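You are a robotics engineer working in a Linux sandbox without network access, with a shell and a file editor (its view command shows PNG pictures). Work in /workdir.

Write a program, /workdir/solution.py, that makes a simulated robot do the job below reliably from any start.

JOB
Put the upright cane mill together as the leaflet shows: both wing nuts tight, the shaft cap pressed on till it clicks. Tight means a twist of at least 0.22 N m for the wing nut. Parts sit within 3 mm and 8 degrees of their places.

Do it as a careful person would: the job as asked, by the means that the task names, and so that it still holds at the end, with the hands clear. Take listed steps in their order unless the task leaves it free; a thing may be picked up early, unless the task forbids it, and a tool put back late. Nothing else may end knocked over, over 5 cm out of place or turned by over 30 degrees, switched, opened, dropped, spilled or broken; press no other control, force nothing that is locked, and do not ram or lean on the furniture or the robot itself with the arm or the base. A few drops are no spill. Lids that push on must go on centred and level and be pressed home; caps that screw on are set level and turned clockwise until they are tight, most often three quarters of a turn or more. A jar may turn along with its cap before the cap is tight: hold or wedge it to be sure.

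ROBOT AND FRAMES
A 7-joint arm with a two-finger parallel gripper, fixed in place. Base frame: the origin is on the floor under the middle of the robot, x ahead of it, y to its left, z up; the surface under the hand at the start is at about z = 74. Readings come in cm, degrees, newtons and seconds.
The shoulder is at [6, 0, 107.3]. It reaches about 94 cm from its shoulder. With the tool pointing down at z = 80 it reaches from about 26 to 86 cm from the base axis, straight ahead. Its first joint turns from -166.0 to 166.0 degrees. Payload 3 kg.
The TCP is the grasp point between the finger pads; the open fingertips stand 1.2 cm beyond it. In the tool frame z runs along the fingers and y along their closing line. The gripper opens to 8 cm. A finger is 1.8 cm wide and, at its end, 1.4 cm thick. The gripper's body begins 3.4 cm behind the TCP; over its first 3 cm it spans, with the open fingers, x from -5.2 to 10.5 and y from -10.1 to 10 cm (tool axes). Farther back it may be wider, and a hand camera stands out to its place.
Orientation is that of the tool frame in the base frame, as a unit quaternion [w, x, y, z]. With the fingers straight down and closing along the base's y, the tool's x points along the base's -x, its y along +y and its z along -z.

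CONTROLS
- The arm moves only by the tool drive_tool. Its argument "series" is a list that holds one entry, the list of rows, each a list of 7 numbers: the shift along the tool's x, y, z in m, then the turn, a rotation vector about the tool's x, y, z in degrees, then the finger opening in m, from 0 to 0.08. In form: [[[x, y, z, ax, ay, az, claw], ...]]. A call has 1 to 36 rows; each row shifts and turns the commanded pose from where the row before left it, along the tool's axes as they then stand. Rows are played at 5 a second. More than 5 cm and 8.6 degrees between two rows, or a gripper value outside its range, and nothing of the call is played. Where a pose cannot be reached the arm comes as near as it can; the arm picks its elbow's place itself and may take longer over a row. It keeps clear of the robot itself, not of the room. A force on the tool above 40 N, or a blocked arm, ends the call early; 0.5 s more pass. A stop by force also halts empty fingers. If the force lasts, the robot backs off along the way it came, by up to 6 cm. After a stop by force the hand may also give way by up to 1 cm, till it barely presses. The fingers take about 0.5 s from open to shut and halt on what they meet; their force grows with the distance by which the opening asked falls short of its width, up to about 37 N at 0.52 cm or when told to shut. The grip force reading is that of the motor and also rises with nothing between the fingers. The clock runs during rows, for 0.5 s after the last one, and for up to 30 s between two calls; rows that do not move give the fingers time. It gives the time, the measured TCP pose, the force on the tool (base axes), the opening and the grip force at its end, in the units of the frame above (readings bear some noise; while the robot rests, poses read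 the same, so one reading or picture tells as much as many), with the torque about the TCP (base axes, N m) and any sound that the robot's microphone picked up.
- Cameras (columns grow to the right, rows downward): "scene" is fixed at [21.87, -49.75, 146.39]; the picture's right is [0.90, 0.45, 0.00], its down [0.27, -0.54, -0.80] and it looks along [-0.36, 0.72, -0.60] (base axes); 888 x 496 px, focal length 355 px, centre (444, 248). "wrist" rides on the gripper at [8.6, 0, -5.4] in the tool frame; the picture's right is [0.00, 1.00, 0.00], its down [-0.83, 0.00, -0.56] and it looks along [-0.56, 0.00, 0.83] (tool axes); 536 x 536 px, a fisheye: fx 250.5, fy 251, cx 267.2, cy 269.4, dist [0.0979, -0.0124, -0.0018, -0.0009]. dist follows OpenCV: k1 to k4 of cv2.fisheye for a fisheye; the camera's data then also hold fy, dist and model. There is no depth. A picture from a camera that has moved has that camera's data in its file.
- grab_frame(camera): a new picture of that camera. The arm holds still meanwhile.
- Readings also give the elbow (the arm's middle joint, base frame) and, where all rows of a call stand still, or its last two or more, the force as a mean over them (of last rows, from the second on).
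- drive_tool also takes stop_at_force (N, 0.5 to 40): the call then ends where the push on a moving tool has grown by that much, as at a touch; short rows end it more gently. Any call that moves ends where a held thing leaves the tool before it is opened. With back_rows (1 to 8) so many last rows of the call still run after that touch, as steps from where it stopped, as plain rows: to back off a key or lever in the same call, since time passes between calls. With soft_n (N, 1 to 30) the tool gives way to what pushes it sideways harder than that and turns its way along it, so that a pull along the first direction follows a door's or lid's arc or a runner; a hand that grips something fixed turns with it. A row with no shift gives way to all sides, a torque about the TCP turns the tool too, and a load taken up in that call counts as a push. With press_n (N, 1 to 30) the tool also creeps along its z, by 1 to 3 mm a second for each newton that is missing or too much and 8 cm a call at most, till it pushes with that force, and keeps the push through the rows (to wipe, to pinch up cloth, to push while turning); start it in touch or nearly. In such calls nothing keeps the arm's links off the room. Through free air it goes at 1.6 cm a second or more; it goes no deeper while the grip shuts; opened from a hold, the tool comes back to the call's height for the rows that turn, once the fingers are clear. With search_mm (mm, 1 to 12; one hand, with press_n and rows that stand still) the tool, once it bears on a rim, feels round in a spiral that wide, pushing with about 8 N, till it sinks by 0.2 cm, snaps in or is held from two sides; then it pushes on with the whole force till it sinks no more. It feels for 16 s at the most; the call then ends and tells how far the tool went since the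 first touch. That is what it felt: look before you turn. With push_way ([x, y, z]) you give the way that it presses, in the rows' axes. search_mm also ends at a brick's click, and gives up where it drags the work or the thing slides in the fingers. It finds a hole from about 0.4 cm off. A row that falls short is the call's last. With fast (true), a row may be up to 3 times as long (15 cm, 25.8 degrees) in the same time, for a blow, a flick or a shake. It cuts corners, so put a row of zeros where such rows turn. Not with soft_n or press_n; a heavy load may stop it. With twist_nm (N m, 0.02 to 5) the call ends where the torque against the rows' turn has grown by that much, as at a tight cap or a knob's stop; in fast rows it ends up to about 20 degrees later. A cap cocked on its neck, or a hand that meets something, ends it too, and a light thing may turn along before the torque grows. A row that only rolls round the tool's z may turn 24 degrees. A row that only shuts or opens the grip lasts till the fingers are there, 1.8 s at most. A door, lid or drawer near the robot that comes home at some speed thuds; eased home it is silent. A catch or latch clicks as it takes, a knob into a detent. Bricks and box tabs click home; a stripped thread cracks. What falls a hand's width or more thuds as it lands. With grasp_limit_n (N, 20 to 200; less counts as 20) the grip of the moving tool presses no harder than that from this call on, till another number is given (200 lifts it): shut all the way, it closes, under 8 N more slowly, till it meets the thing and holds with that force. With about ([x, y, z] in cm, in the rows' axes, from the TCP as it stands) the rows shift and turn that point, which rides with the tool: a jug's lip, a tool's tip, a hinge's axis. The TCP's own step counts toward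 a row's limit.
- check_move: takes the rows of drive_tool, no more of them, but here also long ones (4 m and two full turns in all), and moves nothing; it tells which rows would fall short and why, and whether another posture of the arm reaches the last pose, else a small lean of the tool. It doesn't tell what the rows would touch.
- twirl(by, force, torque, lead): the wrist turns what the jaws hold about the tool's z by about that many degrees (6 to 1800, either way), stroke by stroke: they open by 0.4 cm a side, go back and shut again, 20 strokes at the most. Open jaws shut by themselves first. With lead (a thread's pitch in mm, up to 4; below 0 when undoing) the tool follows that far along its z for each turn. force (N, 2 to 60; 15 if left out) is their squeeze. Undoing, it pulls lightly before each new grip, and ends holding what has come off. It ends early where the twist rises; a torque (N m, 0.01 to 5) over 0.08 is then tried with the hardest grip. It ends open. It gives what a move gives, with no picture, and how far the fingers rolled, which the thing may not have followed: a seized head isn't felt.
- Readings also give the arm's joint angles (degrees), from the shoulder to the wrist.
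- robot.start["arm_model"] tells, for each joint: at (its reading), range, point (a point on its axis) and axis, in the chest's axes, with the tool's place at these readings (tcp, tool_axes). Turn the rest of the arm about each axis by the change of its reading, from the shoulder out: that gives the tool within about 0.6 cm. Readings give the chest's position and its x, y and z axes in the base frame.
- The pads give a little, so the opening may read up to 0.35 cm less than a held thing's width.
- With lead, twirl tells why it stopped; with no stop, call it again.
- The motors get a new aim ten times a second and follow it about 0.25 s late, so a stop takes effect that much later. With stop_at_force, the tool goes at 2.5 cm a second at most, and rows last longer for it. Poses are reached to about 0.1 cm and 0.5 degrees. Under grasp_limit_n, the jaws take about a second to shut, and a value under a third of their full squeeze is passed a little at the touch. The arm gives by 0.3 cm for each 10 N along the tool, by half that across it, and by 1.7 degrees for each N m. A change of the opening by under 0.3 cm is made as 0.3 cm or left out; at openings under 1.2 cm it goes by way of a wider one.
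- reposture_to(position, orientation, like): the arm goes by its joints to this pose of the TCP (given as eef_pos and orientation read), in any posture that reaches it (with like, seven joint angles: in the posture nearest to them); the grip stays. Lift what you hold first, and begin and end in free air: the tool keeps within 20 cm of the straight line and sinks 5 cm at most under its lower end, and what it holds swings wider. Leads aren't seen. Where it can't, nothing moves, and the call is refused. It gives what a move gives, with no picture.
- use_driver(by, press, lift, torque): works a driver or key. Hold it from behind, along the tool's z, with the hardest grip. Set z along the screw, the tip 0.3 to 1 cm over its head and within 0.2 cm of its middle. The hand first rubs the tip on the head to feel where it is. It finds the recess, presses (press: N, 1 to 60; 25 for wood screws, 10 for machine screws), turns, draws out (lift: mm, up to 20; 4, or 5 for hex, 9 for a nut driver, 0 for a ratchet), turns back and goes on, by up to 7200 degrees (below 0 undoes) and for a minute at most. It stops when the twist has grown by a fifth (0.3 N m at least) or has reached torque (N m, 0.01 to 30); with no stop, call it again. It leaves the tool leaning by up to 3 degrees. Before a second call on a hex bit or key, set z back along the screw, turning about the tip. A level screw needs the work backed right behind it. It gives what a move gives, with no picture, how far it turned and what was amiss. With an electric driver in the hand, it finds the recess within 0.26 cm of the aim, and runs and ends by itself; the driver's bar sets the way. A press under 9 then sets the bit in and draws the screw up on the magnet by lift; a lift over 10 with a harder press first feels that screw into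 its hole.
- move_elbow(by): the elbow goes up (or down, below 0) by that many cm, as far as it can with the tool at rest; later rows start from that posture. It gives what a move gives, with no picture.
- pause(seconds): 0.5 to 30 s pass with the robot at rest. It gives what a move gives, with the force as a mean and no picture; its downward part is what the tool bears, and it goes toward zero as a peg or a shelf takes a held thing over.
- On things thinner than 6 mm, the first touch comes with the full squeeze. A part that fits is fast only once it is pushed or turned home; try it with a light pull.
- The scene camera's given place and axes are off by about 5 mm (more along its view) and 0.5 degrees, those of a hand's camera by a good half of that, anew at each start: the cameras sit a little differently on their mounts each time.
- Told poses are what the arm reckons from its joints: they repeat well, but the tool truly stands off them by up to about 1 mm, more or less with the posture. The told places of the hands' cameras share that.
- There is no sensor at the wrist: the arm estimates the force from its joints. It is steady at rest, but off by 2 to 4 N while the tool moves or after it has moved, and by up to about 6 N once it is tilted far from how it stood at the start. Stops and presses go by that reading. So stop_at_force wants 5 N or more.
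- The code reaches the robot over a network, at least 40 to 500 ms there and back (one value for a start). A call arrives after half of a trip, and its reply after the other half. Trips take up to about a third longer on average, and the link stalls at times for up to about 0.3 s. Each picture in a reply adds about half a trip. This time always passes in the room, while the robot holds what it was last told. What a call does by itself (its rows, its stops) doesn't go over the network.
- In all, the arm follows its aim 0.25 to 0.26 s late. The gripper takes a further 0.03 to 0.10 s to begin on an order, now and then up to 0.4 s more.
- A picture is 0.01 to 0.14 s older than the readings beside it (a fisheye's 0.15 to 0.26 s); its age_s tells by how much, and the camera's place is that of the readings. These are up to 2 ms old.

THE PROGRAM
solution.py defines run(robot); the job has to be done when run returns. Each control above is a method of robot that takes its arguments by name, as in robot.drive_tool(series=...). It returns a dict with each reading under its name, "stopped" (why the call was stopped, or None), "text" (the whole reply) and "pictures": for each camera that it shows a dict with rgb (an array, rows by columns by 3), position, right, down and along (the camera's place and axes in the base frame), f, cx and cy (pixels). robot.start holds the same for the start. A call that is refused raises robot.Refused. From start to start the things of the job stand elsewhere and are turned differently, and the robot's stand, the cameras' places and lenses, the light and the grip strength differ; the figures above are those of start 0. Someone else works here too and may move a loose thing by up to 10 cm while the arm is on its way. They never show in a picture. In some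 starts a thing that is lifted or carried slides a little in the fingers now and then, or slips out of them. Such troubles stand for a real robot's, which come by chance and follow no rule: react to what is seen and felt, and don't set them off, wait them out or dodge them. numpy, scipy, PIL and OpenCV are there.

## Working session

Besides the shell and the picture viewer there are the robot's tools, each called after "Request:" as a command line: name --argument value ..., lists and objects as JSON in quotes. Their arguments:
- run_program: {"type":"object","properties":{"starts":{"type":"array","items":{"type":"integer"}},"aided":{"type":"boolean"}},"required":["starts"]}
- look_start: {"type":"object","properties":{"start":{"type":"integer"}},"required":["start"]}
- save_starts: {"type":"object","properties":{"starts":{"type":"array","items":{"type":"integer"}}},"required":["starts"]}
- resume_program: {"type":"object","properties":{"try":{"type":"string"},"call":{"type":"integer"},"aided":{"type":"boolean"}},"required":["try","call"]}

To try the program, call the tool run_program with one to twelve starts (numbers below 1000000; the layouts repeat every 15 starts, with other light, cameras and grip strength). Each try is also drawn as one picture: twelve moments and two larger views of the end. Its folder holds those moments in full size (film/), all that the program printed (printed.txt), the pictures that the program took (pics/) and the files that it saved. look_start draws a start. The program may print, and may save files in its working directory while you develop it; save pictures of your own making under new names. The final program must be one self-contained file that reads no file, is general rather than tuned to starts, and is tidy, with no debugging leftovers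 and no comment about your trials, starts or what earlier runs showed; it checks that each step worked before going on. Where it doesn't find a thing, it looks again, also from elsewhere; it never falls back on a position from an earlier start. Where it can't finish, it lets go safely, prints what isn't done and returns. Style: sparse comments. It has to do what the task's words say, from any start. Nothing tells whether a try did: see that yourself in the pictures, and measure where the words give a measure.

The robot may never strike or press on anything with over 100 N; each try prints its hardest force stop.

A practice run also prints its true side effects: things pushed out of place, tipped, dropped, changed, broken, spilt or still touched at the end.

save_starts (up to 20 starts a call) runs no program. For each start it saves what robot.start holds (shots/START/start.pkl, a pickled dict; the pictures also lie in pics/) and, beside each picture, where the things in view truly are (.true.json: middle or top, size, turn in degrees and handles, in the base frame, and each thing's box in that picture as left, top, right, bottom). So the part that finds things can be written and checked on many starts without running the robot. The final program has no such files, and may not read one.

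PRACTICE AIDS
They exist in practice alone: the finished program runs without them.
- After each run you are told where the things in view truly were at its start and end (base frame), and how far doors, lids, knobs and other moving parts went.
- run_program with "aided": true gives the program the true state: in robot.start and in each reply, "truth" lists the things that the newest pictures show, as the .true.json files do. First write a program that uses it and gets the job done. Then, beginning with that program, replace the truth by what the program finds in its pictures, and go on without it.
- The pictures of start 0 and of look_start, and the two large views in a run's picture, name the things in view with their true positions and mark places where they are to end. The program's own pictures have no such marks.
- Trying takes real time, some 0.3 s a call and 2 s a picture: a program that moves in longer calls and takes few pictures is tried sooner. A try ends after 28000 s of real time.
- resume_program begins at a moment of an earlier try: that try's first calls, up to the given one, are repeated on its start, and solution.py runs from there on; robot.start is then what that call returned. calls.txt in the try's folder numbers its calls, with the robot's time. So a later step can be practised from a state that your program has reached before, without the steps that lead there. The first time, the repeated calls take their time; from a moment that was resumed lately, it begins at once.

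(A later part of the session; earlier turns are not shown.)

```bash
cd /workdir; cat src/c_vision.py src/d_find.py
```

```text
# ---------------------------------------------------------------- pictures and model fitting

def camera_pose(picture):
    T = shift(picture['position'])
    axes = np.array([picture['right'], picture['down'], picture['along']], float).T
    T[:3, :3] = Rotation.from_matrix(axes).as_matrix()
    return T


class View:
    """One picture. A wrist picture follows rig.mount, the calibrated place of the camera on the tool."""

    def __init__(self, picture, rig=None, opening=8.0):
        self.picture, self.rgb = picture, np.ascontiguousarray(picture['rgb'])
        self.focal = np.array([picture['f'], picture.get('fy', picture['f'])])
        self.centre = np.array([picture['cx'], picture['cy']])
        self.dist = picture['dist'] if picture.get('model') == 'fisheye' else None
        self.told, self.rig, self.opening = camera_pose(picture), rig, opening
        lab = cv2.cvtColor(self.rgb.astype(np.float32) / 255, cv2.COLOR_RGB2Lab)
        lab[..., 0] = 20 * np.sqrt(lab[..., 0] + 4)
        self.lab = cv2.GaussianBlur(lab, (0, 0), 0.6)
        self.grains = {}

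    @property
    def tool(self):
        return self.told @ inv(self.rig.told_mount)

    @property
    def pose(self):
        return self.told if self.rig is None else self.tool @ self.rig.mount

    @property
    def eye(self):
        return self.pose[:3, 3]

    def _stretch(self, angle):
        return np.polyval([*self.dist[::-1], 1], angle * angle)

    def project(self, points):
        c = apply(inv(self.pose), points)
        if self.dist is None:
            return self.centre + self.focal * c[..., :2] / np.maximum(c[..., 2:], 1e-3)
        r = np.sqrt(c[..., :1] ** 2 + c[..., 1:2] ** 2) + 1e-9
        angle = np.minimum(np.arctan2(r, c[..., 2:]), 1.5)
        return self.centre + self.focal * c[..., :2] * (angle * self._stretch(angle) / r)

    def rays(self, pixels):
        xy = (np.asarray(pixels, float) - self.centre) / self.focal
        r = np.linalg.norm(xy, axis=-1, keepdims=True) + 1e-9
        angle = np.arctan(r)
        if self.dist is not None:
            for _ in range(8):
                angle = r / self._stretch(angle)
        return np.concatenate([xy / r * np.sin(angle), np.cos(angle)], -1) @ self.pose[:3, :3].T

    def on_level(self, pixels, z):
        rays = self.rays(pixels)
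        return self.eye + rays * (z - self.eye[2]) / np.minimum(rays[..., 2:], -1e-3)

    def inside(self, pixels, margin=4):
        height, width = self.rgb.shape[:2]
        ok = ((pixels >= margin) & (pixels < np.array([width, height]) - 1 - margin)).all(-1)
        if self.dist is not None:
            ok &= np.linalg.norm((pixels - self.centre) / self.focal, axis=-1) < 1.17
        return ok

    def hand(self):
        if self.rig is None:
            return []
        return [(PALM, self.tool)] + [(FINGER, T) for T in finger_poses(self.tool, self.opening)]

    def sees(self, points, blockers=(), past_hand=False):
        seen = self.inside(self.project(points))
        for shape, T in [*([] if past_hand else self.hand()), *blockers]:
            back = inv(T)
            seen[seen] = ~shape.hides(apply(back, points[seen]), apply(back, self.eye))
        return seen

    def grain(self, blur):
        """The way that the colour changes, as a vector at twice its angle; its length is under 1."""
        if blur not in self.grains:
            dy, dx = np.gradient(self.lab, axis=(0, 1))
            parts = np.dstack([(dx * dx - dy * dy).sum(2), 2 * (dx * dy).sum(2), (dx * dx + dy * dy).sum(2)])
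            self.grains[blur] = cv2.GaussianBlur(parts[..., :2] / (parts[..., 2:] + 6), (0, 0), blur)
        return self.grains[blur]

    def sample(self, pixels, image=None):
        flat = pixels.reshape(len(pixels), -1, 2).astype(np.float32)
        out = cv2.remap(self.lab if image is None else image, flat, None, cv2.INTER_LINEAR,
                        borderMode=cv2.BORDER_REPLICATE)
        return out.reshape(pixels.shape[:-1] + out.shape[2:])


def visible_edges(shape, T, view, blockers=(), only=None):
    points, tangents, tags = shape.contour(apply(inv(T), view.eye))
    points, tangents = apply(T, points), tangents @ T[:3, :3].T
    keep = view.sees(points, blockers, shape is PAD_MARKS) & (np.abs((unit(points - view.eye) * tangents).sum(1)) < 0.97)
    if only:
        keep &= np.array([tag.startswith(only) for tag in tags], bool)
    return points[keep], tangents[keep], tags[keep]


def match_edges(view, points, tangents, reach):
    """For each edge point: its miss in pixels, the miss's gradient in space, and a weight."""
    pixels = view.project(points)
    jacobian = np.stack([(view.project(points + 0.01 * e) - pixels) / 0.01 for e in np.eye(3)], -1)
    along = unit((jacobian @ tangents[..., None])[..., 0])
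    across = along[:, ::-1] * [1, -1]
    steps = np.arange(-reach - 1, reach + 1.01, 0.5)
    line = pixels[:, None] + steps[:, None] * across[:, None]
    colour = np.mean([view.sample(line + k * along[:, None]) for k in (-1, 0, 1)], 0)
    slope = np.linalg.norm(colour[:, 2:] - colour[:, :-2], axis=-1)
    inner, steps = slope[:, 1:-1], steps[2:-2]
    peaks = np.where((inner >= slope[:, :-2]) & (inner > slope[:, 2:]), inner, 0)
    best = (np.sqrt(peaks) * np.exp(-(steps / reach) ** 2)).argmax(1)
    rows = np.arange(len(points))
    left, top, right = (slope[rows, best + k] for k in range(3))
    miss = steps[best] + 0.25 * np.clip((left - right) / np.minimum(left - 2 * top + right, -1e-6), -1, 1)
    strength = peaks[rows, best]
    return miss, (across[:, None] @ jacobian)[:, 0], strength ** 2 / (strength ** 2 + 25)


def edge_share(shape, T, views, blockers=(), only=None):
    """The share of the visible edges that the pictures show; near pictures count for more."""
    found, total = 0.0, 1e-9
    for view in views:
        points, tangents, _ = visible_edges(shape, T, view, blockers, only)
        if len(points):
            miss, _, weight = match_edges(view, points, tangents, 2)
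            nearness = min(1.5, 25 / np.linalg.norm(view.eye - points.mean(0)))
            found, total = found + nearness * weight @ np.exp(-miss ** 2), total + nearness * len(points)
    return found / total


FLAT = (1, 1, 0, 0, 0, 1)
SLIDE = (1, 1, 0, 0, 0, 0)
FREE = (1, 1, 1, 1, 1, 1)


def fit(shape, T, views, freedom=FLAT, reaches=(5, 3, 2, 1.5), blockers=(), only=None, axes=None, pivot=(0, 0, 0)):
    """Moves a pose onto the edges in the pictures and tells what share of them it explains.

    freedom scales the expected shifts (0.5 cm) and turns (10 degrees) along the given axes.
    """
    axes = np.eye(3) if axes is None else axes[:3, :3]
    scale = np.array(freedom) * np.repeat([0.5, np.radians(10)], 3)
    total, share = np.zeros(6), 0.0
    for reach in reaches:
        terms = []
        for view in views:
            points, tangents, _ = visible_edges(shape, T, view, blockers, only)
            if len(points):
                terms.append((points, *match_edges(view, points, tangents, reach)))
        if sum(len(term[0]) for term in terms) < 10:
            return T, 0.0
        points, miss, gradient, weight = (np.concatenate(column) for column in zip(*terms))
        centre = apply(T, pivot)
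        A = np.hstack([gradient @ axes, np.cross(points - centre, gradient) @ axes]) * scale
        step = np.zeros(6)
        for _ in range(6):
            w = weight / (1 + ((miss - A @ step) / (0.3 * reach)) ** 2)
            step = np.linalg.solve((A.T * w) @ A + 4 * np.eye(6), (A.T * w) @ miss - 4 * total)
        total += step
        share = float(np.mean(weight * np.exp(-(miss - A @ step) ** 2)))
        step *= scale
        T = shift(axes @ step[:3]) @ spin(axes @ np.degrees(step[3:]), centre) @ T
    return T, share


def align(shape, T, views, spread, blockers=(), axes=None, pivot=(0, 0, 0), only=None):
    """Searches round a pose for the one whose edges run most like those in the pictures.

    spread holds the shifts (cm) and turns (degrees) to try along the given axes.
    """
    axes, random, count = np.eye(3) if axes is None else axes[:3, :3], np.random.default_rng(0), 300
    centre, tries, score = apply(T, pivot), np.zeros((count, 6)), np.zeros(count)
    poses, spread = np.tile(T, (count, 1, 1)), np.array(spread, float)
    for blur, shrink in ((4, 1), (4, 0.6), (3, 0.4), (2, 0.3), (2, 0.2), (1, 0.12), (1, 0.06)):
        best, order = poses[score.argmax()], np.argsort(-score)
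        tries = np.repeat(tries[order[:count // 15]], 15, 0)
        tries += random.normal(0, shrink, (count, 6)) * spread * (np.arange(count) % 15 > 0)[:, None]
        poses = np.tile(np.eye(4), (count, 1, 1))
        poses[:, :3, :3] = Rotation.from_rotvec(tries[:, 3:] @ axes.T, degrees=True).as_matrix()
        poses[:, :3, 3] = centre + tries[:, :3] @ axes.T - poses[:, :3, :3] @ centre
        poses, score, total = poses @ T, np.zeros(count), 1e-9
        for view in views:
            points, tangents, _ = visible_edges(shape, best, view, blockers, only)
            if len(points):
                stride = len(points) // 150 + 1
                ends = apply(inv(best), np.vstack([points[::stride], (points + 0.02 * tangents)[::stride]]))
                a, b = np.split(view.project(np.einsum('nij,pj->npi', poses[:, :3, :3], ends) + poses[:, None, :3, 3]), 2, 1)
                x, y = np.moveaxis(unit(b - a), -1, 0)
                grain = view.sample(a, view.grain(blur))
                score += stride * (grain[..., 0] * (y * y - x * x) - 2 * grain[..., 1] * x * y).sum(1)
                total += len(points)
        score = score / total - 0.004 * ((tries / np.maximum(spread, 1e-9)) ** 2).sum(1)
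    return poses[score.argmax()]


def find_pads(rig, views):
    """Shifts the camera's mount so that the finger pads lie where the mean of the pictures shows them."""
    mean = View({**views[0].picture, 'rgb': np.mean([view.rgb for view in views], 0).astype(np.uint8)}, rig)
    tries = [fit(PAD_MARKS, mean.tool @ shift(offset), [mean], (1, 1, 1, 0, 0, 0), (3, 2, 1.5))
             for offset in cuboid(*[(-0.5, -0.25, 0, 0.25, 0.5)] * 3)]
    pads = max(tries, key=lambda found: found[1] - 0.1 * gap(found[0], mean.tool))[0]
    rig.mount = inv(pads) @ mean.tool @ rig.mount


def calibrate(rig, views, things, fingers=True, reaches=(8, 6, 4, 3, 2, 2, 1.5, 1.5)):
    """Fits the wrist camera's mount together with the poses of [shape, pose] things that stand level."""
    size = 6 + 4 * len(things)
    prior = np.diag([1 / 0.3 ** 2] * 3 + [1 / np.radians(0.4) ** 2] * 3 + [1, 1, 1e5, 10] * len(things))
    total = np.zeros(size)
    for reach in reaches:
        blocks = []
        for view in views:
            tool = view.tool
            targets = [(k, shape, T) for k, (shape, T) in enumerate(things)]
            targets += [(None, PAD_MARKS, tool)] * (fingers and view.opening > 7.9)
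            for k, shape, T in targets:
                others = [thing for i, thing in enumerate(things) if i != k]
                points, tangents, _ = visible_edges(shape, T, view, others)
                if not len(points):
                    continue
                miss, gradient, weight = match_edges(view, points, tangents, reach)
                A = np.zeros((len(points), size))
                A[:, :3] = -gradient @ tool[:3, :3]
                A[:, 3:6] = -np.cross(points - view.eye, gradient) @ tool[:3, :3]
                if k is not None:
                    A[:, 6 + 4 * k:9 + 4 * k] = gradient
                    A[:, 9 + 4 * k] = np.cross(points - T[:3, 3], gradient)[:, 2]
                blocks.append((A, miss, weight))
        A, miss, weight = (np.concatenate(column) for column in zip(*blocks))
        step = np.zeros(size)
        for _ in range(6):
            w = weight / (1 + ((miss - A @ step) / (0.3 * reach)) ** 2)
            step = np.linalg.solve((A.T * w) @ A + prior, (A.T * w) @ miss - prior @ total)
        total += step
        rig.mount = shift(step[:3]) @ spin(np.degrees(step[3:6]), rig.mount[:3, 3]) @ rig.mount
        for thing, move in zip(things, step[6:].reshape(-1, 4)):
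            thing[1] = shift(move[:3]) @ thing[1] @ rz(np.degrees(move[3]))
    return float(np.mean(weight * np.exp(-(miss - A @ step) ** 2)))



# ---------------------------------------------------------------- finding the things

Look = collections.namedtuple('Look', 'colours core size tilts period')
UPRIGHT, ROLLER_TILTS = ((0,),), ((0,), (90,), *(range(low, low + 20, 4) for low in range(6, 70, 20)))
LOOKS = {'frame': Look(('green',), (0, 0, 3), 6.0, UPRIGHT, 360),
         'leaflet': Look(('steel', 'green', 'black', 'bronze', 'red'), (0, 9, 5), 7.0, UPRIGHT, 360),
         'rack': Look(('bronze', 'black'), (0, 0, 2.6), 6.0, UPRIGHT, 360),
         'crank': Look(('red', 'bronze'), (6.5, 0, 2.9), 3.5, UPRIGHT, 360),
         'plate': Look(('green',), (0, 0, 0.7), 6.0, UPRIGHT, 180),
         'gear': Look(('black', 'steel'), (0, 0, 1.1), 1.5, ((0,), (180,)), 180),
         'bush': Look(('bronze', 'black', 'red'), (0, 0, 1.4), 0.9, ((0,), (180,), (90,), (70,)), 0),
         'cap': Look(('black', 'steel'), (0, 0, 1.0), 0.7, ((0,), (180,), (90,)), 0),
         'long': Look(('steel', 'black'), (0, 0, 5), 1.6, ROLLER_TILTS, 60),
         'short': Look(('steel', 'black'), (0, 0, 5), 1.6, ROLLER_TILTS, 60),
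         'nut': Look(('steel',), (0, 0, 1.2), 0.9, ((117,), (0,)), 180)}
ROLLERS = ('long', 'short')
CELL = 0.4


class Thing:
    def __init__(self, kind, pose, score=0.0):
        self.kind, self.shape, self.pose, self.score = kind, SHAPES[kind], pose, score
        self.seated, self.failures = False, 0

    @property
    def core(self):
        return apply(self.pose, LOOKS[self.kind].core)

    @property
    def level(self):
        """Whether it rests flat on one of its usual sides."""
        usual = (117, 0) if self.kind == 'nut' else (0,) if self.kind in ROLLERS else (0, 180)
        return any(abs(tilt_of(self.pose) - tilt) < 0.5 for tilt in usual)

    @property
    def sure(self):
        usual = abs(tilt_of(self.pose) - LOOKS[self.kind].tilts[0][0]) < 3
        return usual and self.score > (1.35 if LOOKS[self.kind].colours[0] == 'steel' and self.kind != 'leaflet' else 1.05)


def ramp(x, zero, one):
    return np.clip((x - zero) / (one - zero), 0, 1)


def tones(view):
    """Redness, blueness and brightness on a log scale."""
    red, green, blue = np.log(cv2.GaussianBlur(view.rgb.astype(np.float32), (0, 0), 0.8) + 6).transpose(2, 0, 1)
    return np.dstack([red - green, blue - green, (red + green + blue) / 3])


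def table_tone(views):
    """The commonest bright colour under the camera."""
    disc = np.vstack([ring(r, 8 * r) for r in range(2, 30)])
    found = []
    for view in views:
        points = disc + [*view.eye[:2], TABLE]
        found.append(view.sample(view.project(points[view.sees(points)]), tones(view)))
    found = np.vstack(found)
    found = found[found[:, 2] > np.percentile(found[:, 2], 40), :2]
    counts, reds, blues = np.histogram2d(*found.T, 100, [(-0.5, 0.5), (-0.7, 0.3)])
    i, j = np.unravel_index(ndimage.gaussian_filter(counts, 1.5).argmax(), counts.shape)
    return np.median(found[np.linalg.norm(found - [reds[i], blues[j]], axis=1) < 0.06], 0)


def colour_classes(view, tone):
    red, blue, light = (tones(view) - [*tone, 0]).astype(np.float32).transpose(2, 0, 1)
    plain = light[(np.abs(red) < 0.06) & (np.abs(blue) < 0.06) & (light > 4.2)]
    light = light - (np.median(plain) if len(plain) else 5.0)
    cool = blue - 0.15 * np.maximum(light, -1)
    return {'green': ramp(red, -0.15, -0.3) * ramp(blue, 0.2, 0.1),
            'bronze': ramp(blue - 0.1 * light, -0.1, -0.25) * ramp(red, -0.05, 0.05),
            'red': ramp(red + 0.5 * blue, 0.4, 0.65),
            'black': ramp(light, -0.7, -1.1) * ramp(blue, -0.1, 0.03) * ramp(np.abs(red), 0.35, 0.2),
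            'steel': ramp(cool, 0.03, 0.09) * ramp(np.abs(red + 0.03), 0.25, 0.15) * ramp(light, -1.6, -1.1),
            'table': ramp(np.abs(cool), 0.09, 0.05) * ramp(np.abs(red), 0.13, 0.08) * ramp(light, -1, -0.7)}


def silhouette(view, shape, T):
    mask = np.zeros(view.rgb.shape[:2], np.uint8)
    faces = np.vstack([solid.faces for solid in shape.solids])
    t = np.arange(4)[:, None] / 4
    rims = (faces[:, :, None] * (1 - t) + np.roll(faces, -1, 1)[:, :, None] * t).reshape(len(faces), -1, 3)
    for rim in np.round(view.project(apply(T, rims))).astype(np.int32):
        cv2.fillPoly(mask, [rim], 1)
    return mask


def grown(mask, pixels):
    kernel = cv2.getStructuringElement(cv2.MORPH_ELLIPSE, (2 * abs(pixels) + 1,) * 2)
    return (cv2.dilate if pixels > 0 else cv2.erode)(mask.astype(np.uint8), kernel) > 0


@functools.lru_cache(None)
def resting(kind, tilt):
    """The pose on the floor z = 0 with the thing's core over the origin."""
    T = rx(tilt) @ shift(-np.array(LOOKS[kind].core))
    return raised(T, -apply(T, Solids(SHAPES[kind]).corners)[:, 2].min())


@functools.lru_cache(None)
def probes(kind):
    """Points of a thing that show its colour, and points beside it that do not."""
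    shape, inside, beside = SHAPES[kind], SHAPES[kind].points, np.zeros((0, 3))
    if kind == 'leaflet':
        card = np.array([(x, y, 0) for x in range(-24, 25, 4) for y in (-2, 1, 4, 8, 14)])
        points, on = np.maximum(apply(rx(62), card), [-99, -99, 0]), (np.abs(card[:, 0]) < 21) & (card[:, 1] > 0)
        return points[on], points[~on]
    if kind in ('frame', 'rack', 'plate'):
        level = np.mgrid[-15:15.1:1.5, -12:12.1:1.5, 0:1].reshape(3, -1).T + UP * 0.8 * LOOKS[kind].core[2]
        distance = shape.distance(level)
        return level[(distance < 0) & (shape.distance(level * [1.3, 1.3, 1]) > -0.1)], level[(distance > 0.6) & (distance < 2.6)]
    if kind in ('long', 'short'):
        axis = np.arange(0.5, 17, 0.6)[:, None] * UP
        drum = np.vstack([ring(2.0, 8, z) for z in (2.4, 5, 7.5)])
        return np.vstack([drum, axis[shape.distance(axis) < 0]]), axis[shape.distance(axis) > 0.5]
    if kind == 'crank':
        inside = inside[(inside[:, 2] < 3.4) & (inside[:, 0] < 13)]
    inside = inside[np.random.default_rng(0).permutation(len(inside))[:60]]
    return inside + 0.12 * unit(LOOKS[kind].core - inside), beside


def best_views(views, point, blockers=(), count=4):
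    """The nearest pictures that show a point."""
    ranked = sorted(views, key=lambda view: np.linalg.norm(view.eye - point)
                    + 100 * (not view.sees(point[None])[0]) + 15 * (not view.sees(point[None], blockers)[0]))
    return ranked[:count]


def longness(T, views, blockers):
    """Over 0 where a roller's shaft goes on past the tip of a short one."""
    return (edge_share(SHAPES['long'], T, views, blockers, ('tip wall', 'tipend', 'drive side'))
            - edge_share(SHAPES['short'], T, views, blockers, ('tipend',)))


def refit(thing, views, blockers, doubt=0.25):
    """Fits a thing anew to close pictures, its turn too; doubt is how far off it may be. Gives the edges' share."""
    kind, shape, T, core = thing.kind, thing.shape, thing.pose, LOOKS[thing.kind].core
    turning = 0 if thing.level and not LOOKS[kind].period else 12 if LOOKS[kind].size < 2 else 1.5
    lean = 0 if thing.level else 1
    T = align(shape, T, views, (doubt, doubt, 0.1 * lean, 10 * doubt * lean, 10 * doubt * lean, turning), blockers, pivot=core)
    freedom = (1, 1, 0.2 * lean, 0.3 * lean, 0.3 * lean, turning / 12)
    T, share = fit(shape, T, views, freedom, (3, 2, 1.5), blockers, pivot=core)
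    if kind == 'gear' or kind in ROLLERS:
        turns = np.arange(7) * 360 / TEETH if kind == 'gear' else np.arange(-30, 30, 5)
        T = T @ rz(max(turns, key=lambda turn: edge_share(shape, T @ rz(turn), views, blockers, ('hex', 'drive'))))
    thing.pose = T
    return share


class Scan:
    """What a set of pictures says about the colours in space, given the things already known."""

    def __init__(self, views, tone, cells, allowed):
        """cells is a grid of points on the table; things are looked for over the allowed ones."""
        self.views, self.cells, self.allowed = views, cells, allowed
        self.classes = [colour_classes(view, tone) for view in views]
        self.trust = []
        for view in views:
            pixels = np.mgrid[1.5:view.rgb.shape[0]:4, 1.5:view.rgb.shape[1]:4][::-1].transpose(1, 2, 0)
            seen = view.sees((view.eye + 60 * view.rays(pixels)).reshape(-1, 3)).reshape(pixels.shape[:2])
            nearness = np.clip(38 / np.linalg.norm(view.on_level(pixels, TABLE) - view.eye, axis=-1), 0.6, 1.7) ** 2
            self.trust.append(cv2.resize((grown(seen, -2) * nearness).astype(np.float32), view.rgb.shape[1::-1]))
        self.known, self.masks, self.layers, self.projected = [], [], {}, {}

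    def add(self, kind, T):
        self.known.append((SHAPES[kind], T))
        masks = [silhouette(view, SHAPES[kind], T) for view in self.views]
        self.masks.append((LOOKS[kind].colours, [(grown(mask, 3), grown(mask, -2)) for mask in masks]))
        self.layers = {}

    def keep(self, count):
        """Forgets all but the first things."""
        self.known, self.masks, self.layers = self.known[:count], self.masks[:count], {}

    def layer(self, k, colour):
        """The colour and its weight in one picture; known things explain their own colours and blurred outlines."""
        shown = self.classes[k][colour]
        weight, faint = self.trust[k].copy(), self.trust[k] * np.maximum(shown, 0.1)
        for colours, masks in self.masks:
            outer, inner = masks[k]
            np.minimum(weight, faint, out=weight, where=outer)
            if colour in colours or colour == 'steel':
                weight[outer if colour in colours else outer & ~inner] = 0
        return np.dstack([shown * weight, weight]).astype(np.float32)

    def evidence(self, colour, pixels):
        """From 1 where all pictures show the colour to 0 where none does; pixels is keyed by picture."""
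        if colour not in self.layers:
            self.layers[colour] = {view: self.layer(k, colour) for k, view in enumerate(self.views)}
        total = sum(view.sample(at, self.layers[colour][view]) for view, at in pixels.items())
        return (total[..., 0] + 0.09) / (total[..., 1] + 0.3)

    def level(self, colour, height):
        if height not in self.projected:
            self.projected[height] = {view: view.project(self.cells + UP * height).astype(np.float32) for view in self.views}
        return self.evidence(colour, self.projected[height])

    def table_outline(self):
        top = ndimage.binary_opening((self.level('table', 0) > 0.65) & self.allowed, iterations=3)
        labels, _ = ndimage.label(top)
        sizes = np.bincount(labels[top], minlength=2)
        return self.cells[sizes[labels] > 0.15 * sizes.max()]

    def spot(self, kind, floor, allowed):
        """Where most of the thing's colour is left unexplained."""
        look = LOOKS[kind]
        heights = {round(apply(resting(kind, tilt), look.core)[2] / 1.3) * 1.3 for tilts in look.tilts for tilt in tilts}
        seen = allowed * np.max([ndimage.gaussian_filter(
            ramp(self.level(look.colours[0], floor + height), 0.35, 1) * self.allowed,
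            look.size / CELL) for height in heights], 0)
        return self.cells.reshape(-1, 3)[seen.argmax()] + UP * floor if seen.max() > 0.02 else None

    def match(self, kind, poses, views):
        inside, beside = probes(kind)
        points = np.einsum('nij,pj->npi', poses[:, :3, :3], np.vstack([inside, beside])) + poses[:, None, :3, 3]
        if LOOKS[kind].size < 1.55:
            around = ring(np.hypot(*inside[:, :2].T).max() + 1.2, 16)
            points = np.hstack([points, (poses @ [*LOOKS[kind].core, 1])[:, None, :3] + around])
        seen = self.evidence(LOOKS[kind].colours[0], {view: view.project(points) for view in views})
        return (seen[:, :len(inside)].sum(1) - seen[:, len(inside):].sum(1)) / len(inside)

    def guess(self, kind, spot, tilts, yaws, views):
        """The pose near a spot that covers most of the thing's colour."""
        look, random, count = LOOKS[kind], np.random.default_rng(0), 240
        rests = np.array([resting(kind, tilt) for tilt in tilts])
        spread = np.array([0.6 * look.size, 0.6 * look.size, 25, len(rests) / 3])
        tries = np.c_[random.normal(0, spread[0], (count, 2)), random.uniform(*yaws, count), random.uniform(0, len(rests), count)]
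        for shrink in (0.6, 0.35, 0.2, 0.1, 0):
            poses = np.tile(np.eye(4), (count, 1, 1))
            poses[:, :3, :3] = Rotation.from_rotvec(tries[:, 2:3] * UP, degrees=True).as_matrix()
            poses[:, :3, 3] = spot + np.c_[tries[:, :2], np.zeros(count)]
            poses = poses @ rests[np.clip(tries[:, 3].astype(int), 0, len(rests) - 1)]
            order = np.argsort(-self.match(kind, poses, views))
            tries = np.repeat(tries[order[:count // 20]], 20, 0) + random.normal(0, 1, (count, 4)) * spread * shrink
        return poses[order[0]]

    def explain(self, kind, spot):
        """The best way for this kind of thing to lie at the spot."""
        look, best = LOOKS[kind], None
        views = best_views(self.views, spot + UP * 2, self.known, 5 if look.size < 3 else 7)
        for tilts in look.tilts:
            for yaws in ((0, 90), (90, 180), (180, 270), (270, 360)) if look.size > 3 else ((0, 360),):
                T = self.guess(kind, spot, tilts, yaws, views)
                lean = 0.3 * (len(tilts) > 1)
                T, share = fit(SHAPES[kind], T, views, (1, 1, lean, lean, lean, 0.5),
                               (5, 3, 2) if look.size < 3 else (8, 5, 3, 2), self.known, pivot=look.core)
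                score = self.match(kind, T[None], views)[0] + share + 0.08 * (tilts == look.tilts[0])
                if kind in ROLLERS:
                    score += longness(T, views, self.known) * (0.4 if kind == 'long' else -0.4)
                if best is None or score > best.score:
                    best = Thing(kind, T, score)
            if best.score > 1.45:
                break
        return best

    def search(self, kinds, floor=0.0):
        """The likeliest things of one kind, or rollers of both; some may be missing."""
        count, allowed, found = len(self.known), self.allowed.copy(), []
        for _ in range(len(kinds) + 3):
            spot = self.spot(kinds[0], floor, allowed)
            if spot is None or sum(max(thing.score for thing in ways.values()) > 1.35 for ways in found) == len(kinds):
                break
            ways = {kind: self.explain(kind, spot) for kind in set(kinds)}
            best = max(ways.values(), key=lambda thing: thing.score)
            allowed &= np.linalg.norm((self.cells - spot)[..., :2], axis=-1) > min(LOOKS[best.kind].size, 1.5) + 1
            if best.score > 0.8:
                found.append(ways)
                self.add(best.kind, best.pose)
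        self.keep(count)
        found = sorted(found, key=lambda ways: -max(thing.score for thing in ways.values()))[:len(kinds)]
        things = max(([ways[kind] for ways, kind in zip(found, order)] for order in set(itertools.permutations(kinds))),
                     key=lambda things: sum(thing.score for thing in things))
        for thing in things:
            self.add(thing.kind, thing.pose)
        return things
```

```bash
cd /workdir; cat src/e_arm.py src/f_plan.py src/g_grasps.py
```

```text
# ---------------------------------------------------------------- the arm

class Trouble(Exception):
    """A step did not go as planned."""


class Lost(Trouble):
    """The part has left the fingers."""


class Kinematics:
    """Works on whole batches of joint angles or poses."""

    def __init__(self, start):
        model, chest = start['arm_model'], np.array(start['chest position'])
        self.home, self.limits = np.array(model['at']), np.array(model['range'])
        self.points, self.axes = np.array(model['point']) + chest, unit(model['axis'])
        self.tool = shift(model['tcp'] + chest)
        self.tool[:3, :3] = Rotation.from_matrix(np.transpose(model['tool_axes'])).as_matrix()
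        self.shoulder = self.points[0]

    def forward(self, joints):
        """Tool poses, and the points and axes of the joints."""
        T = np.tile(np.eye(4), (len(joints), 1, 1))
        points, axes = [], []
        for point, axis, angles in zip(self.points, self.axes, (joints - self.home).T):
            points.append(T[:, :3, :3] @ point + T[:, :3, 3])
            axes.append(T[:, :3, :3] @ axis)
            step = np.tile(np.eye(4), (len(joints), 1, 1))
            step[:, :3, :3] = Rotation.from_rotvec(angles[:, None] * axis, degrees=True).as_matrix()
            step[:, :3, 3] = point - step[:, :3, :3] @ point
            T = T @ step
        return T @ self.tool, np.stack(points, 1), np.stack(axes, 1)

    def inverse(self, poses, seed=None):
        """Joint angles for the poses, and how awkward each is (inf: out of reach)."""
        poses = np.asarray(poses)
        if seed is None:
            away = poses[:, :2, 3] - self.shoulder[:2]
            azimuth = np.degrees(np.arctan2(away[:, 1], away[:, 0]))
            upright = poses[:, :3, 1] - poses[:, 2:3, 1] * (poses[:, :3, 2] - UP) / (poses[:, 2:3, 2] - 1.0001)
            yaw = np.degrees(np.arctan2(-upright[:, 0], upright[:, 1]))
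            joints = np.tile([0.0, 30, 0, 95, 0, 55, 0], (len(poses), 1))
            joints[:, 0], joints[:, 6] = azimuth, wrap(azimuth - yaw + 45) - 45
        else:
            joints = np.array(np.broadcast_to(seed, (len(poses), 7)), float)
        low, high = self.limits.T + [[4], [-4]]
        low[3] = 30
        for k in range(45):
            T, points, axes = self.forward(joints)
            turn = Rotation.from_matrix(poses[:, :3, :3] @ T[:, :3, :3].transpose(0, 2, 1)).as_rotvec()
            error = np.hstack([poses[:, :3, 3] - T[:, :3, 3], 25 * turn])
            J = np.concatenate([np.cross(axes, T[:, None, :3, 3] - points), 25 * axes], 2).transpose(0, 2, 1)
            ease = np.zeros_like(joints)
            if k < 35:
                ease[:, 2] = -0.1 * joints[:, 2]
                ease += 0.3 * (np.clip(joints, low + 15, high - 15) - joints)
            ease = np.radians(ease)
            rest = error - (J @ ease[..., None])[..., 0]
            gram = J @ J.transpose(0, 2, 1) + 4 * np.eye(6)
            step = np.degrees(ease + (J.transpose(0, 2, 1) @ np.linalg.solve(gram, rest[..., None]))[..., 0])
            step /= np.maximum(1, np.abs(step).max(1, keepdims=True) / 12)
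            joints = np.clip(joints + step, low, high)
        room = np.minimum(joints - low, high - joints)
        strain = (np.clip(1 - room / 20, 0, 1) ** 2).sum(1) * 2 + np.clip(1 - joints[:, 5] / 20, 0, 2)
        strain += 0.3 * (joints[:, 2] / 45) ** 2
        return joints, np.where(np.linalg.norm(error, axis=1) < 0.15, strain, np.inf)

    def solve(self, poses):
        """Like inverse, but tries other wrist postures where the first one is awkward."""
        joints, strain = self.inverse(poses)
        for twist in (-80, 80, -145, 145):
            again = np.flatnonzero((strain > 1) & (poses[:, 2, 2] > -0.8))
            if len(again):
                seed = np.tile([0.0, 30, 0, 110, twist, 65, 0], (len(again), 1))
                wrist = poses[again, :2, 3] - 20 * poses[again, :2, 2] - self.shoulder[:2]
                seed[:, 0] = np.degrees(np.arctan2(wrist[:, 1], wrist[:, 0]))
                roll = (np.linalg.inv(self.forward(seed)[0]) @ poses[again])
                seed[:, 6] = wrap(np.degrees(np.arctan2(roll[:, 1, 0] - roll[:, 0, 1], roll[:, 0, 0] + roll[:, 1, 1])) + 45) - 45
                other, cost = self.inverse(poses[again], seed)
                better = cost < strain[again]
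                joints[again[better]], strain[again[better]] = other[better], cost[better]
        return joints, strain

    def links(self, joints):
        """Centres of balls that hold the wrist and the forearm."""
        _, (points,), (axes,) = self.forward(joints[None])
        places = [(0, -2.5), (0, 2.5), (0, 7.5), (0.15, 0), (0.15, 7), (0.3, 5.5), (0.45, 2), (0.6, 0)]
        return points[4] + np.array(places) @ [points[3] - points[4], axes[5]]


def eased(count):
    t = np.arange(1, count + 1) / count
    return t if count < 3 else 0.5 * t + 0.25 * (1 - np.cos(np.pi * t))


class Arm:
    def __init__(self, robot, start):
        self.robot, self.kin, self.heard = robot, Kinematics(start), ''
        self.read(start)
        self.claw = self.opening
        self.mounts = [inv(self.tool) @ camera_pose(start['pictures']['wrist'])]
        self.told_mount = self.mount = self.mounts[0]

    def read(self, reply):
        w, x, y, z = reply['orientation']
        self.tool = shift(reply['eef_pos'])
        self.tool[:3, :3] = Rotation.from_quat([x, y, z, w]).as_matrix()
        self.joints, self.opening = np.array(reply['joint angles']), reply['grip_width']
        self.force, self.torque = np.array(reply['contact_force']), np.array(reply['torque'])
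        self.stopped, self.text = reply['stopped'], reply['text']
        self.heard += ''.join(line for line in self.text.split('\n') if line.startswith('heard'))

    def look(self):
        picture = self.robot.grab_frame(camera='wrist')['pictures']['wrist']
        self.mounts.append(inv(self.tool) @ camera_pose(picture))
        return View(picture, self, self.opening)

    def average_mount(self):
        """Takes the noise of the pose readings out of the camera's told place on the tool."""
        mean = shift(np.mean([T[:3, 3] for T in self.mounts], 0))
        mean[:3, :3] = Rotation.from_matrix([T[:3, :3] for T in self.mounts]).mean().as_matrix()
        self.told_mount = self.mount = mean

    def play(self, poses, claw=None, **options):
        """Drives through the poses and tells whether it got to the end."""
        self.claw = float(np.clip(self.claw if claw is None else claw, 0, 8))
        rows = []
        for A, B in zip([self.tool, *poses], poses):
            step = inv(A) @ B
            rows.append([*map(float, np.round([*step[:3, 3] / 100, *rotvec(step)], 7)), self.claw / 100])
        for i in range(0, len(rows), 36):
            self.read(self.robot.drive_tool(series=[rows[i:i + 36]], **options))
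            if self.stopped:
                return False
        return True

    @staticmethod
    def segment(A, B, stride=4.0, swing=8.0):
        rows = max(gap(A, B) / stride, np.linalg.norm(rotvec(inv(A) @ B)) / swing)
        return [between(A, B, t) for t in eased(int(rows * 1.35) + 1)]

    def line(self, T, stride=4.0, swing=8.0, rest=0, **options):
        return self.play(self.segment(self.tool, T, stride, swing) + [T] * rest, **options)

    def follow(self, path, stride=3.6, swing=7.0, rest=1, **options):
        """Drives along the poses at an even pace, gently at both ends."""
        steps = [max(gap(A, B) / stride, np.linalg.norm(rotvec(inv(A) @ B)) / swing, 1e-3)
                 for A, B in zip(path, path[1:])]
        marks = np.concatenate([[0], np.cumsum(steps)])
        count = int(marks[-1]) + 3
        pace = np.minimum(1, (np.minimum(np.arange(count), np.arange(count)[::-1]) + 1) / 3)
        poses = []
        for at in np.cumsum(pace) / pace.sum() * marks[-1]:
            k = min(np.searchsorted(marks, at, 'right') - 1, len(steps) - 1)
            poses.append(between(path[k], path[k + 1], (at - marks[k]) / steps[k]))
        return self.play(poses + [path[-1]] * rest, **options)

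    def settle(self, T, within=0.035, tries=4):
        """Small corrections against the friction of the joints."""
        for k in range(tries):
            turn = np.linalg.norm(rotvec(inv(self.tool) @ T))
            if flat_gap(self.tool, T) < within and gap(self.tool, T) < 3 * within and turn < 0.8:
                break
            goal = between(self.tool, T, 1.0 if k == 0 or gap(self.tool, T) > 0.3 else 0.7)
            if turn < 0.5:
                goal[:3, :3] = self.tool[:3, :3]
            if not self.line(goal, 1.5):
                return False
        return gap(self.tool, T) < 0.3

    def grip(self, opening, **options):
        self.play([self.tool], opening, **options)

    def roll(self, angle, **options):
        count = int(abs(angle) / 20) + 1
        return self.play([self.tool @ rz(angle * (k + 1) / count) for k in range(count)], **options)


# ---------------------------------------------------------------- planning

LINK_RADIUS = 6.3


class Solids:
    """Distances from many points to several convex bodies at once."""

    def __init__(self, shape):
        self.planes = np.vstack([np.c_[s.normals, s.offsets] for s in shape.solids]).astype(np.float32)
        self.ends = np.cumsum([0] + [len(s.offsets) for s in shape.solids])
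        self.corners = np.vstack([s.corners for s in shape.solids])

    def distance(self, points):
        if not len(points):
            return np.inf
        d = self.planes[:, :3] @ points.T.astype(np.float32) + self.planes[:, 3:]
        return float(min(d[a:b].max(0).min() for a, b in zip(self.ends, self.ends[1:])))


HAND_SOLIDS, FINGER_SOLIDS = Solids(HAND), Solids(FINGER)


class Obstacles:
    def __init__(self, things, table):
        self.table = table
        self.points = np.vstack([np.zeros((0, 3))] + [apply(T, shape.points) for shape, T in things])

    def near(self, T, radius=38.0):
        out = Obstacles([], self.table)
        out.points = self.points[np.linalg.norm(self.points[:, :2] - T[:2, 3], axis=1) < radius]
        return out

    def room(self, tool, opening):
        """Clearances of the hand's body and of the fingers; the fingertips may come near the table."""
        local = apply(inv(tool), self.points)
        local = local[(np.abs(local - [2.5, 0, -12]) < [12, 15, 18]).all(1)]
        body = min(HAND_SOLIDS.distance(local), apply(tool, HAND_SOLIDS.corners)[:, 2].min() - self.table)
        local[:, 1] = np.abs(local[:, 1]) - opening / 2
        fingers = FINGER_SOLIDS.distance(local[(np.abs(local - [0, 1, -1]) < [4, 5, 6]).all(1)])
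        tips = min(apply(T, FINGER_SOLIDS.corners)[:, 2].min() for T in finger_poses(tool, opening)) - self.table
        return body, fingers if tips > 0.25 else min(fingers, 3 * tips - 0.1)

    def room_for_links(self, centres):
        room = centres[:, 2].min() - self.table
        if len(self.points):
            room = min(room, np.linalg.norm(self.points[::3, None] - centres, axis=2).min())
        return room - LINK_RADIUS

    def gap_to(self, shape, T):
        local = apply(inv(T), self.points)
        local = local[((local > shape.points.min(0) - 3) & (local < shape.points.max(0) + 3)).all(1)]
        return shape.distance(local).min() if len(local) else 3.0

    def room_for_part(self, shape, T):
        return min(self.gap_to(shape, T), apply(T, shape.points)[:, 2].min() - self.table)


def tightness(body, fingers):
    if body < 0.25 or fingers < 0.08:
        return np.inf
    return 3 * max(0.0, 1 - body / 1.5) ** 2 + 1.5 * max(0.0, 1 - fingers / 0.6) ** 2


class Stances:
    """Rates tool poses that are come at from straight above; equal poses are rated once."""

    def __init__(self, kin, obstacles, poses, openings, spare=0.0):
        self.kin, self.obstacles, self.spare = kin, obstacles, spare
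        keys = np.c_[np.round(np.reshape(poses, (len(poses), -1)), 2) + 0.0, openings]
        _, first, self.index = np.unique(keys, axis=0, return_index=True, return_inverse=True)
        self.poses, self.openings = np.array(poses)[first], np.array(openings)[first]
        self.angles, self.bounds = kin.solve(self.poses)
        self.rated = np.zeros(len(first), bool)

    @property
    def costs(self):
        """Exact for the rated poses, at most that for the others."""
        return self.bounds[self.index]

    def joints(self, i):
        return self.angles[self.index[i]]

    def rate(self, i):
        """Tells whether there was anything new to work out."""
        k = self.index[i]
        if self.rated[k]:
            return False
        self.rated[k] = True
        near = self.obstacles.near(self.poses[k])
        room = np.array([near.room_for_links(self.kin.links(self.angles[k])), np.inf])
        for height in (0, 1.5, 3, 5, 8, 12, 17):
            if np.isfinite(tightness(*room)):
                room = np.minimum(room, np.subtract(near.room(raised(self.poses[k], height), self.openings[k]), self.spare))
        self.bounds[k] += tightness(*room)
        return True


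def cheapest(costs, *legs):
    """The index of the cheapest choice and its cost; a leg is (stances, the stance of each choice)."""
    while True:
        total = costs + sum(stances.costs[which] for stances, which in legs)
        i = int(np.argmin(total))
        if not np.isfinite(total[i]) or not any(stances.rate(which[i]) for stances, which in legs):
            return i, total[i]


def ladder(kin, T, joints, top):
    """Poses and joints straight up from T, drawn in toward the shoulder where the reach runs out."""
    inward = unit((kin.shoulder - T[:3, 3]) * [1, 1, 0])
    rises, pulls = np.arange(3.0, max(top - T[2, 3], 4), 3.0), (0, 0.7, 1.5, 3, 5, 8, 12)
    poses = [shift(UP * rise + inward * pull) @ T for rise in rises for pull in pulls]
    angles, strain = kin.inverse(poses, joints)
    rungs, least = [(T, joints)], 0
    for k in range(len(rises)):
        fine = [i for i in range(least, len(pulls)) if np.isfinite(strain[k * len(pulls) + i])]
        if not fine:
            break
        least = fine[0]
        rungs.append((poses[k * len(pulls) + least], angles[k * len(pulls) + least]))
    return rungs


def route(kin, obstacles, start, goal, opening, load=None, margin=2.5):
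    """Tool poses that lead up, across and down again; start and goal are (pose, joints)."""
    up, down = (ladder(kin, *end, obstacles.table + 56) for end in (start, goal))
    best = (-np.inf, None)
    for height in np.arange(max(start[0][2, 3], goal[0][2, 3]), obstacles.table + 58, 3.0):
        a, b = ([rung for rung in rungs if rung[0][2, 3] < height + 1.5] for rungs in (up, down))
        count = int(max(gap(a[-1][0], b[-1][0]) / 2.5, np.abs(a[-1][1] - b[-1][1]).max() / 6)) + 2
        joints = np.linspace(a[-1][1], b[-1][1], count)
        across = kin.forward(joints)[0]
        room = np.inf
        for T, q in zip(across, joints):
            near = obstacles.near(T)
            room = min(room, *near.room(T, opening), near.room_for_links(kin.links(q)) + 1.5)
            if load:
                room = min(room, near.room_for_part(load[0], T @ load[1]))
            if room <= best[0]:
                break
        if room > best[0]:
            best = (room, [rung[0] for rung in a] + list(across[1:-1]) + [rung[0] for rung in b[::-1]])
        if room >= margin:
            break
    if best[0] < 0.5:
        raise Trouble('no free way for the hand')
    return best[1]


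# ---------------------------------------------------------------- ways to hold the parts

Grasp = collections.namedtuple('Grasp', 'tool width opening cost slack', defaults=[0.35])
PAD = 0.91
RELEASE = 0.7
PITCHES = (0, 10, 20, 30, 40, -10, -20, -30, -40)


def hold(at, pitch=0.0, turn=0.0):
    """A tool pose in a part's frame with the pads' middle at that point; a pitch over 0 lowers the camera's side."""
    return shift(at) @ rz(turn) @ ry(-pitch) @ TOOL_DOWN @ shift(0, 0, -0.3)


def pad_drop(pitch):
    return PAD * (abs(np.cos(np.radians(pitch))) + abs(np.sin(np.radians(pitch))))


def pitch_cost(pitch):
    return abs(pitch) / 25


def grasps_above(floor, width, turns, pitches=PITCHES, at=(0, 0), play=1.2, cost=0.0):
    """Grasps whose pads stay above the height floor."""
    return [Grasp(hold([*at, floor + pad_drop(pitch)], pitch, turn), width, min(8.0, width + play), cost + pitch_cost(pitch))
            for pitch in pitches for turn in turns]


ROUND, FLATS = np.arange(0, 360, 15), np.arange(30, 360, 60)


def wing_grasps(T):
    """Grasps across the wing tips of a nut that lies on them; the pads reach down to the table."""
    grasps, tip = [], apply(T, [0, 0, 1.78])
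    floor = apply(T, SHAPES['nut'].points)[:, 2].min()
    for pitch, turn in ((-38, 0), (-45, 0), (-31, 0), (30, 180), (0, 0), (0, 180), (-20, 0), (20, 180), (20, 0), (-20, 180)):
        tool = hold([0, 0, 0], pitch, heading(T[:3, 2]) + turn)
        corner = apply(tool, [0.92 * np.sign(pitch), 0, 1.22])
        tool = shift([*tip[:2], floor + 0.12] - corner) @ tool
        grasps.append(Grasp(inv(T) @ tool, 4.3, 5.6, 0.3 * (pitch != -38)))
    return grasps


def lying_grasps(thing):
    """Grasps across the drum or the shaft of a roller that does not stand."""
    turn = heading(thing.pose[2, :3]) + 180
    places = [(z, 4.86, opening, range(54, 127, 6), abs(z - 5.6) / 3 + (7.5 - opening) / 2)
              for z in (5.0, 5.8, 6.6) for opening in (7.5, 6.0)]
    if thing.kind == 'short':
        places.append((9.3, 1.67, 3.4, range(30, 61, 6), 0.3))
    places += [(9.0, 1.67, 3.4, range(84, 127, 6), 3.0), (11.0, 1.38, 3.2, range(78, 127, 6), 4.5)]
    return [Grasp(hold([0, 0, z], side * pitch, turn + 90 * (1 - side)), width, opening, cost + pitch / 100)
            for z, width, opening, pitches, cost in places for pitch in pitches for side in (1, -1)]


def pinches(thing):
    """Rough grasps from all sides, good enough to move a small thing on the table."""
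    points, grasps = apply(thing.pose, thing.shape.points), []
    for turn in ROUND:
        along, across, _ = apply(rz(-turn), points - thing.core).T
        across = across[np.abs(along) < PAD]
        middle = thing.core + toward(turn + 90) * (across.max() + across.min()) / 2
        for pitch in (0, 15, 30, -15, -30, -45):
            tool = hold([*middle[:2], points[:, 2].min() + 0.15 + pad_drop(pitch)], pitch, turn)
            width = np.ptp(across)
            grasps.append(Grasp(inv(thing.pose) @ tool, width, width + 1.0, 0.5 + pitch_cost(pitch) / 2 + width / 5, width - 0.8))
    return grasps


def presses(thing):
    """Poses in which the shut fingertips rest on top of a thing."""
    points = apply(thing.pose, thing.shape.points)
    top = points[points[:, 2] > points[:, 2].max() - 0.15].mean(0)
    if thing.kind == 'plate':
        top += 2.55 * thing.pose[:3, 0]
    grasps = []
    for turn, pitch, aside in itertools.product(ROUND, (0, 15, -15, 30, -30), (0, 0.4, -0.4)):
        tool = hold([0, 0, 0], pitch, turn)
        edge = apply(tool, [0.92 * np.sign(pitch) if pitch else aside, 0, 1.22])
        if not (pitch and aside):
            grasps.append(Grasp(inv(thing.pose) @ shift(top - edge) @ tool, 0.0, 0.0, 0.5 * abs(aside) + 2 * pitch_cost(pitch)))
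    return grasps


def grasps_for(thing):
    kind = thing.kind
    if kind == 'bush':
        return grasps_above(1.55, 2.96, ROUND)
    if kind == 'gear':
        return grasps_above(1.35, 2.6, np.arange(0, 360, 30))
    if kind == 'cap':
        return grasps_above(0.35, 2.25, ROUND)
    if kind == 'plate':
        return [grasp for x in (0, 1, 2, 3.2, -1, -2, -3.2)
                for grasp in grasps_above(0.15, 4.64, (0, 180), at=(x, 0), cost=abs(x) / 2)]
    if kind == 'crank':
        return grasps_above(2.0, 1.75, (0, 180), at=(6.5, 0), play=2.0)
    if kind == 'nut':
        return wing_grasps(thing.pose) if tilt_of(thing.pose) > 45 else grasps_above(0.9, 4.3, (90, 270))
    if tilt_of(thing.pose) > 40:
        return lying_grasps(thing)
    return grasps_above(8.75, 1.55, FLATS, play=2.0) if kind == 'short' else grasps_above(12.85, 1.1, FLATS, play=2.4)


def rough_grasps(thing):
    return grasps_for(thing) + (pinches(thing) if thing.kind == 'nut' else [])
```

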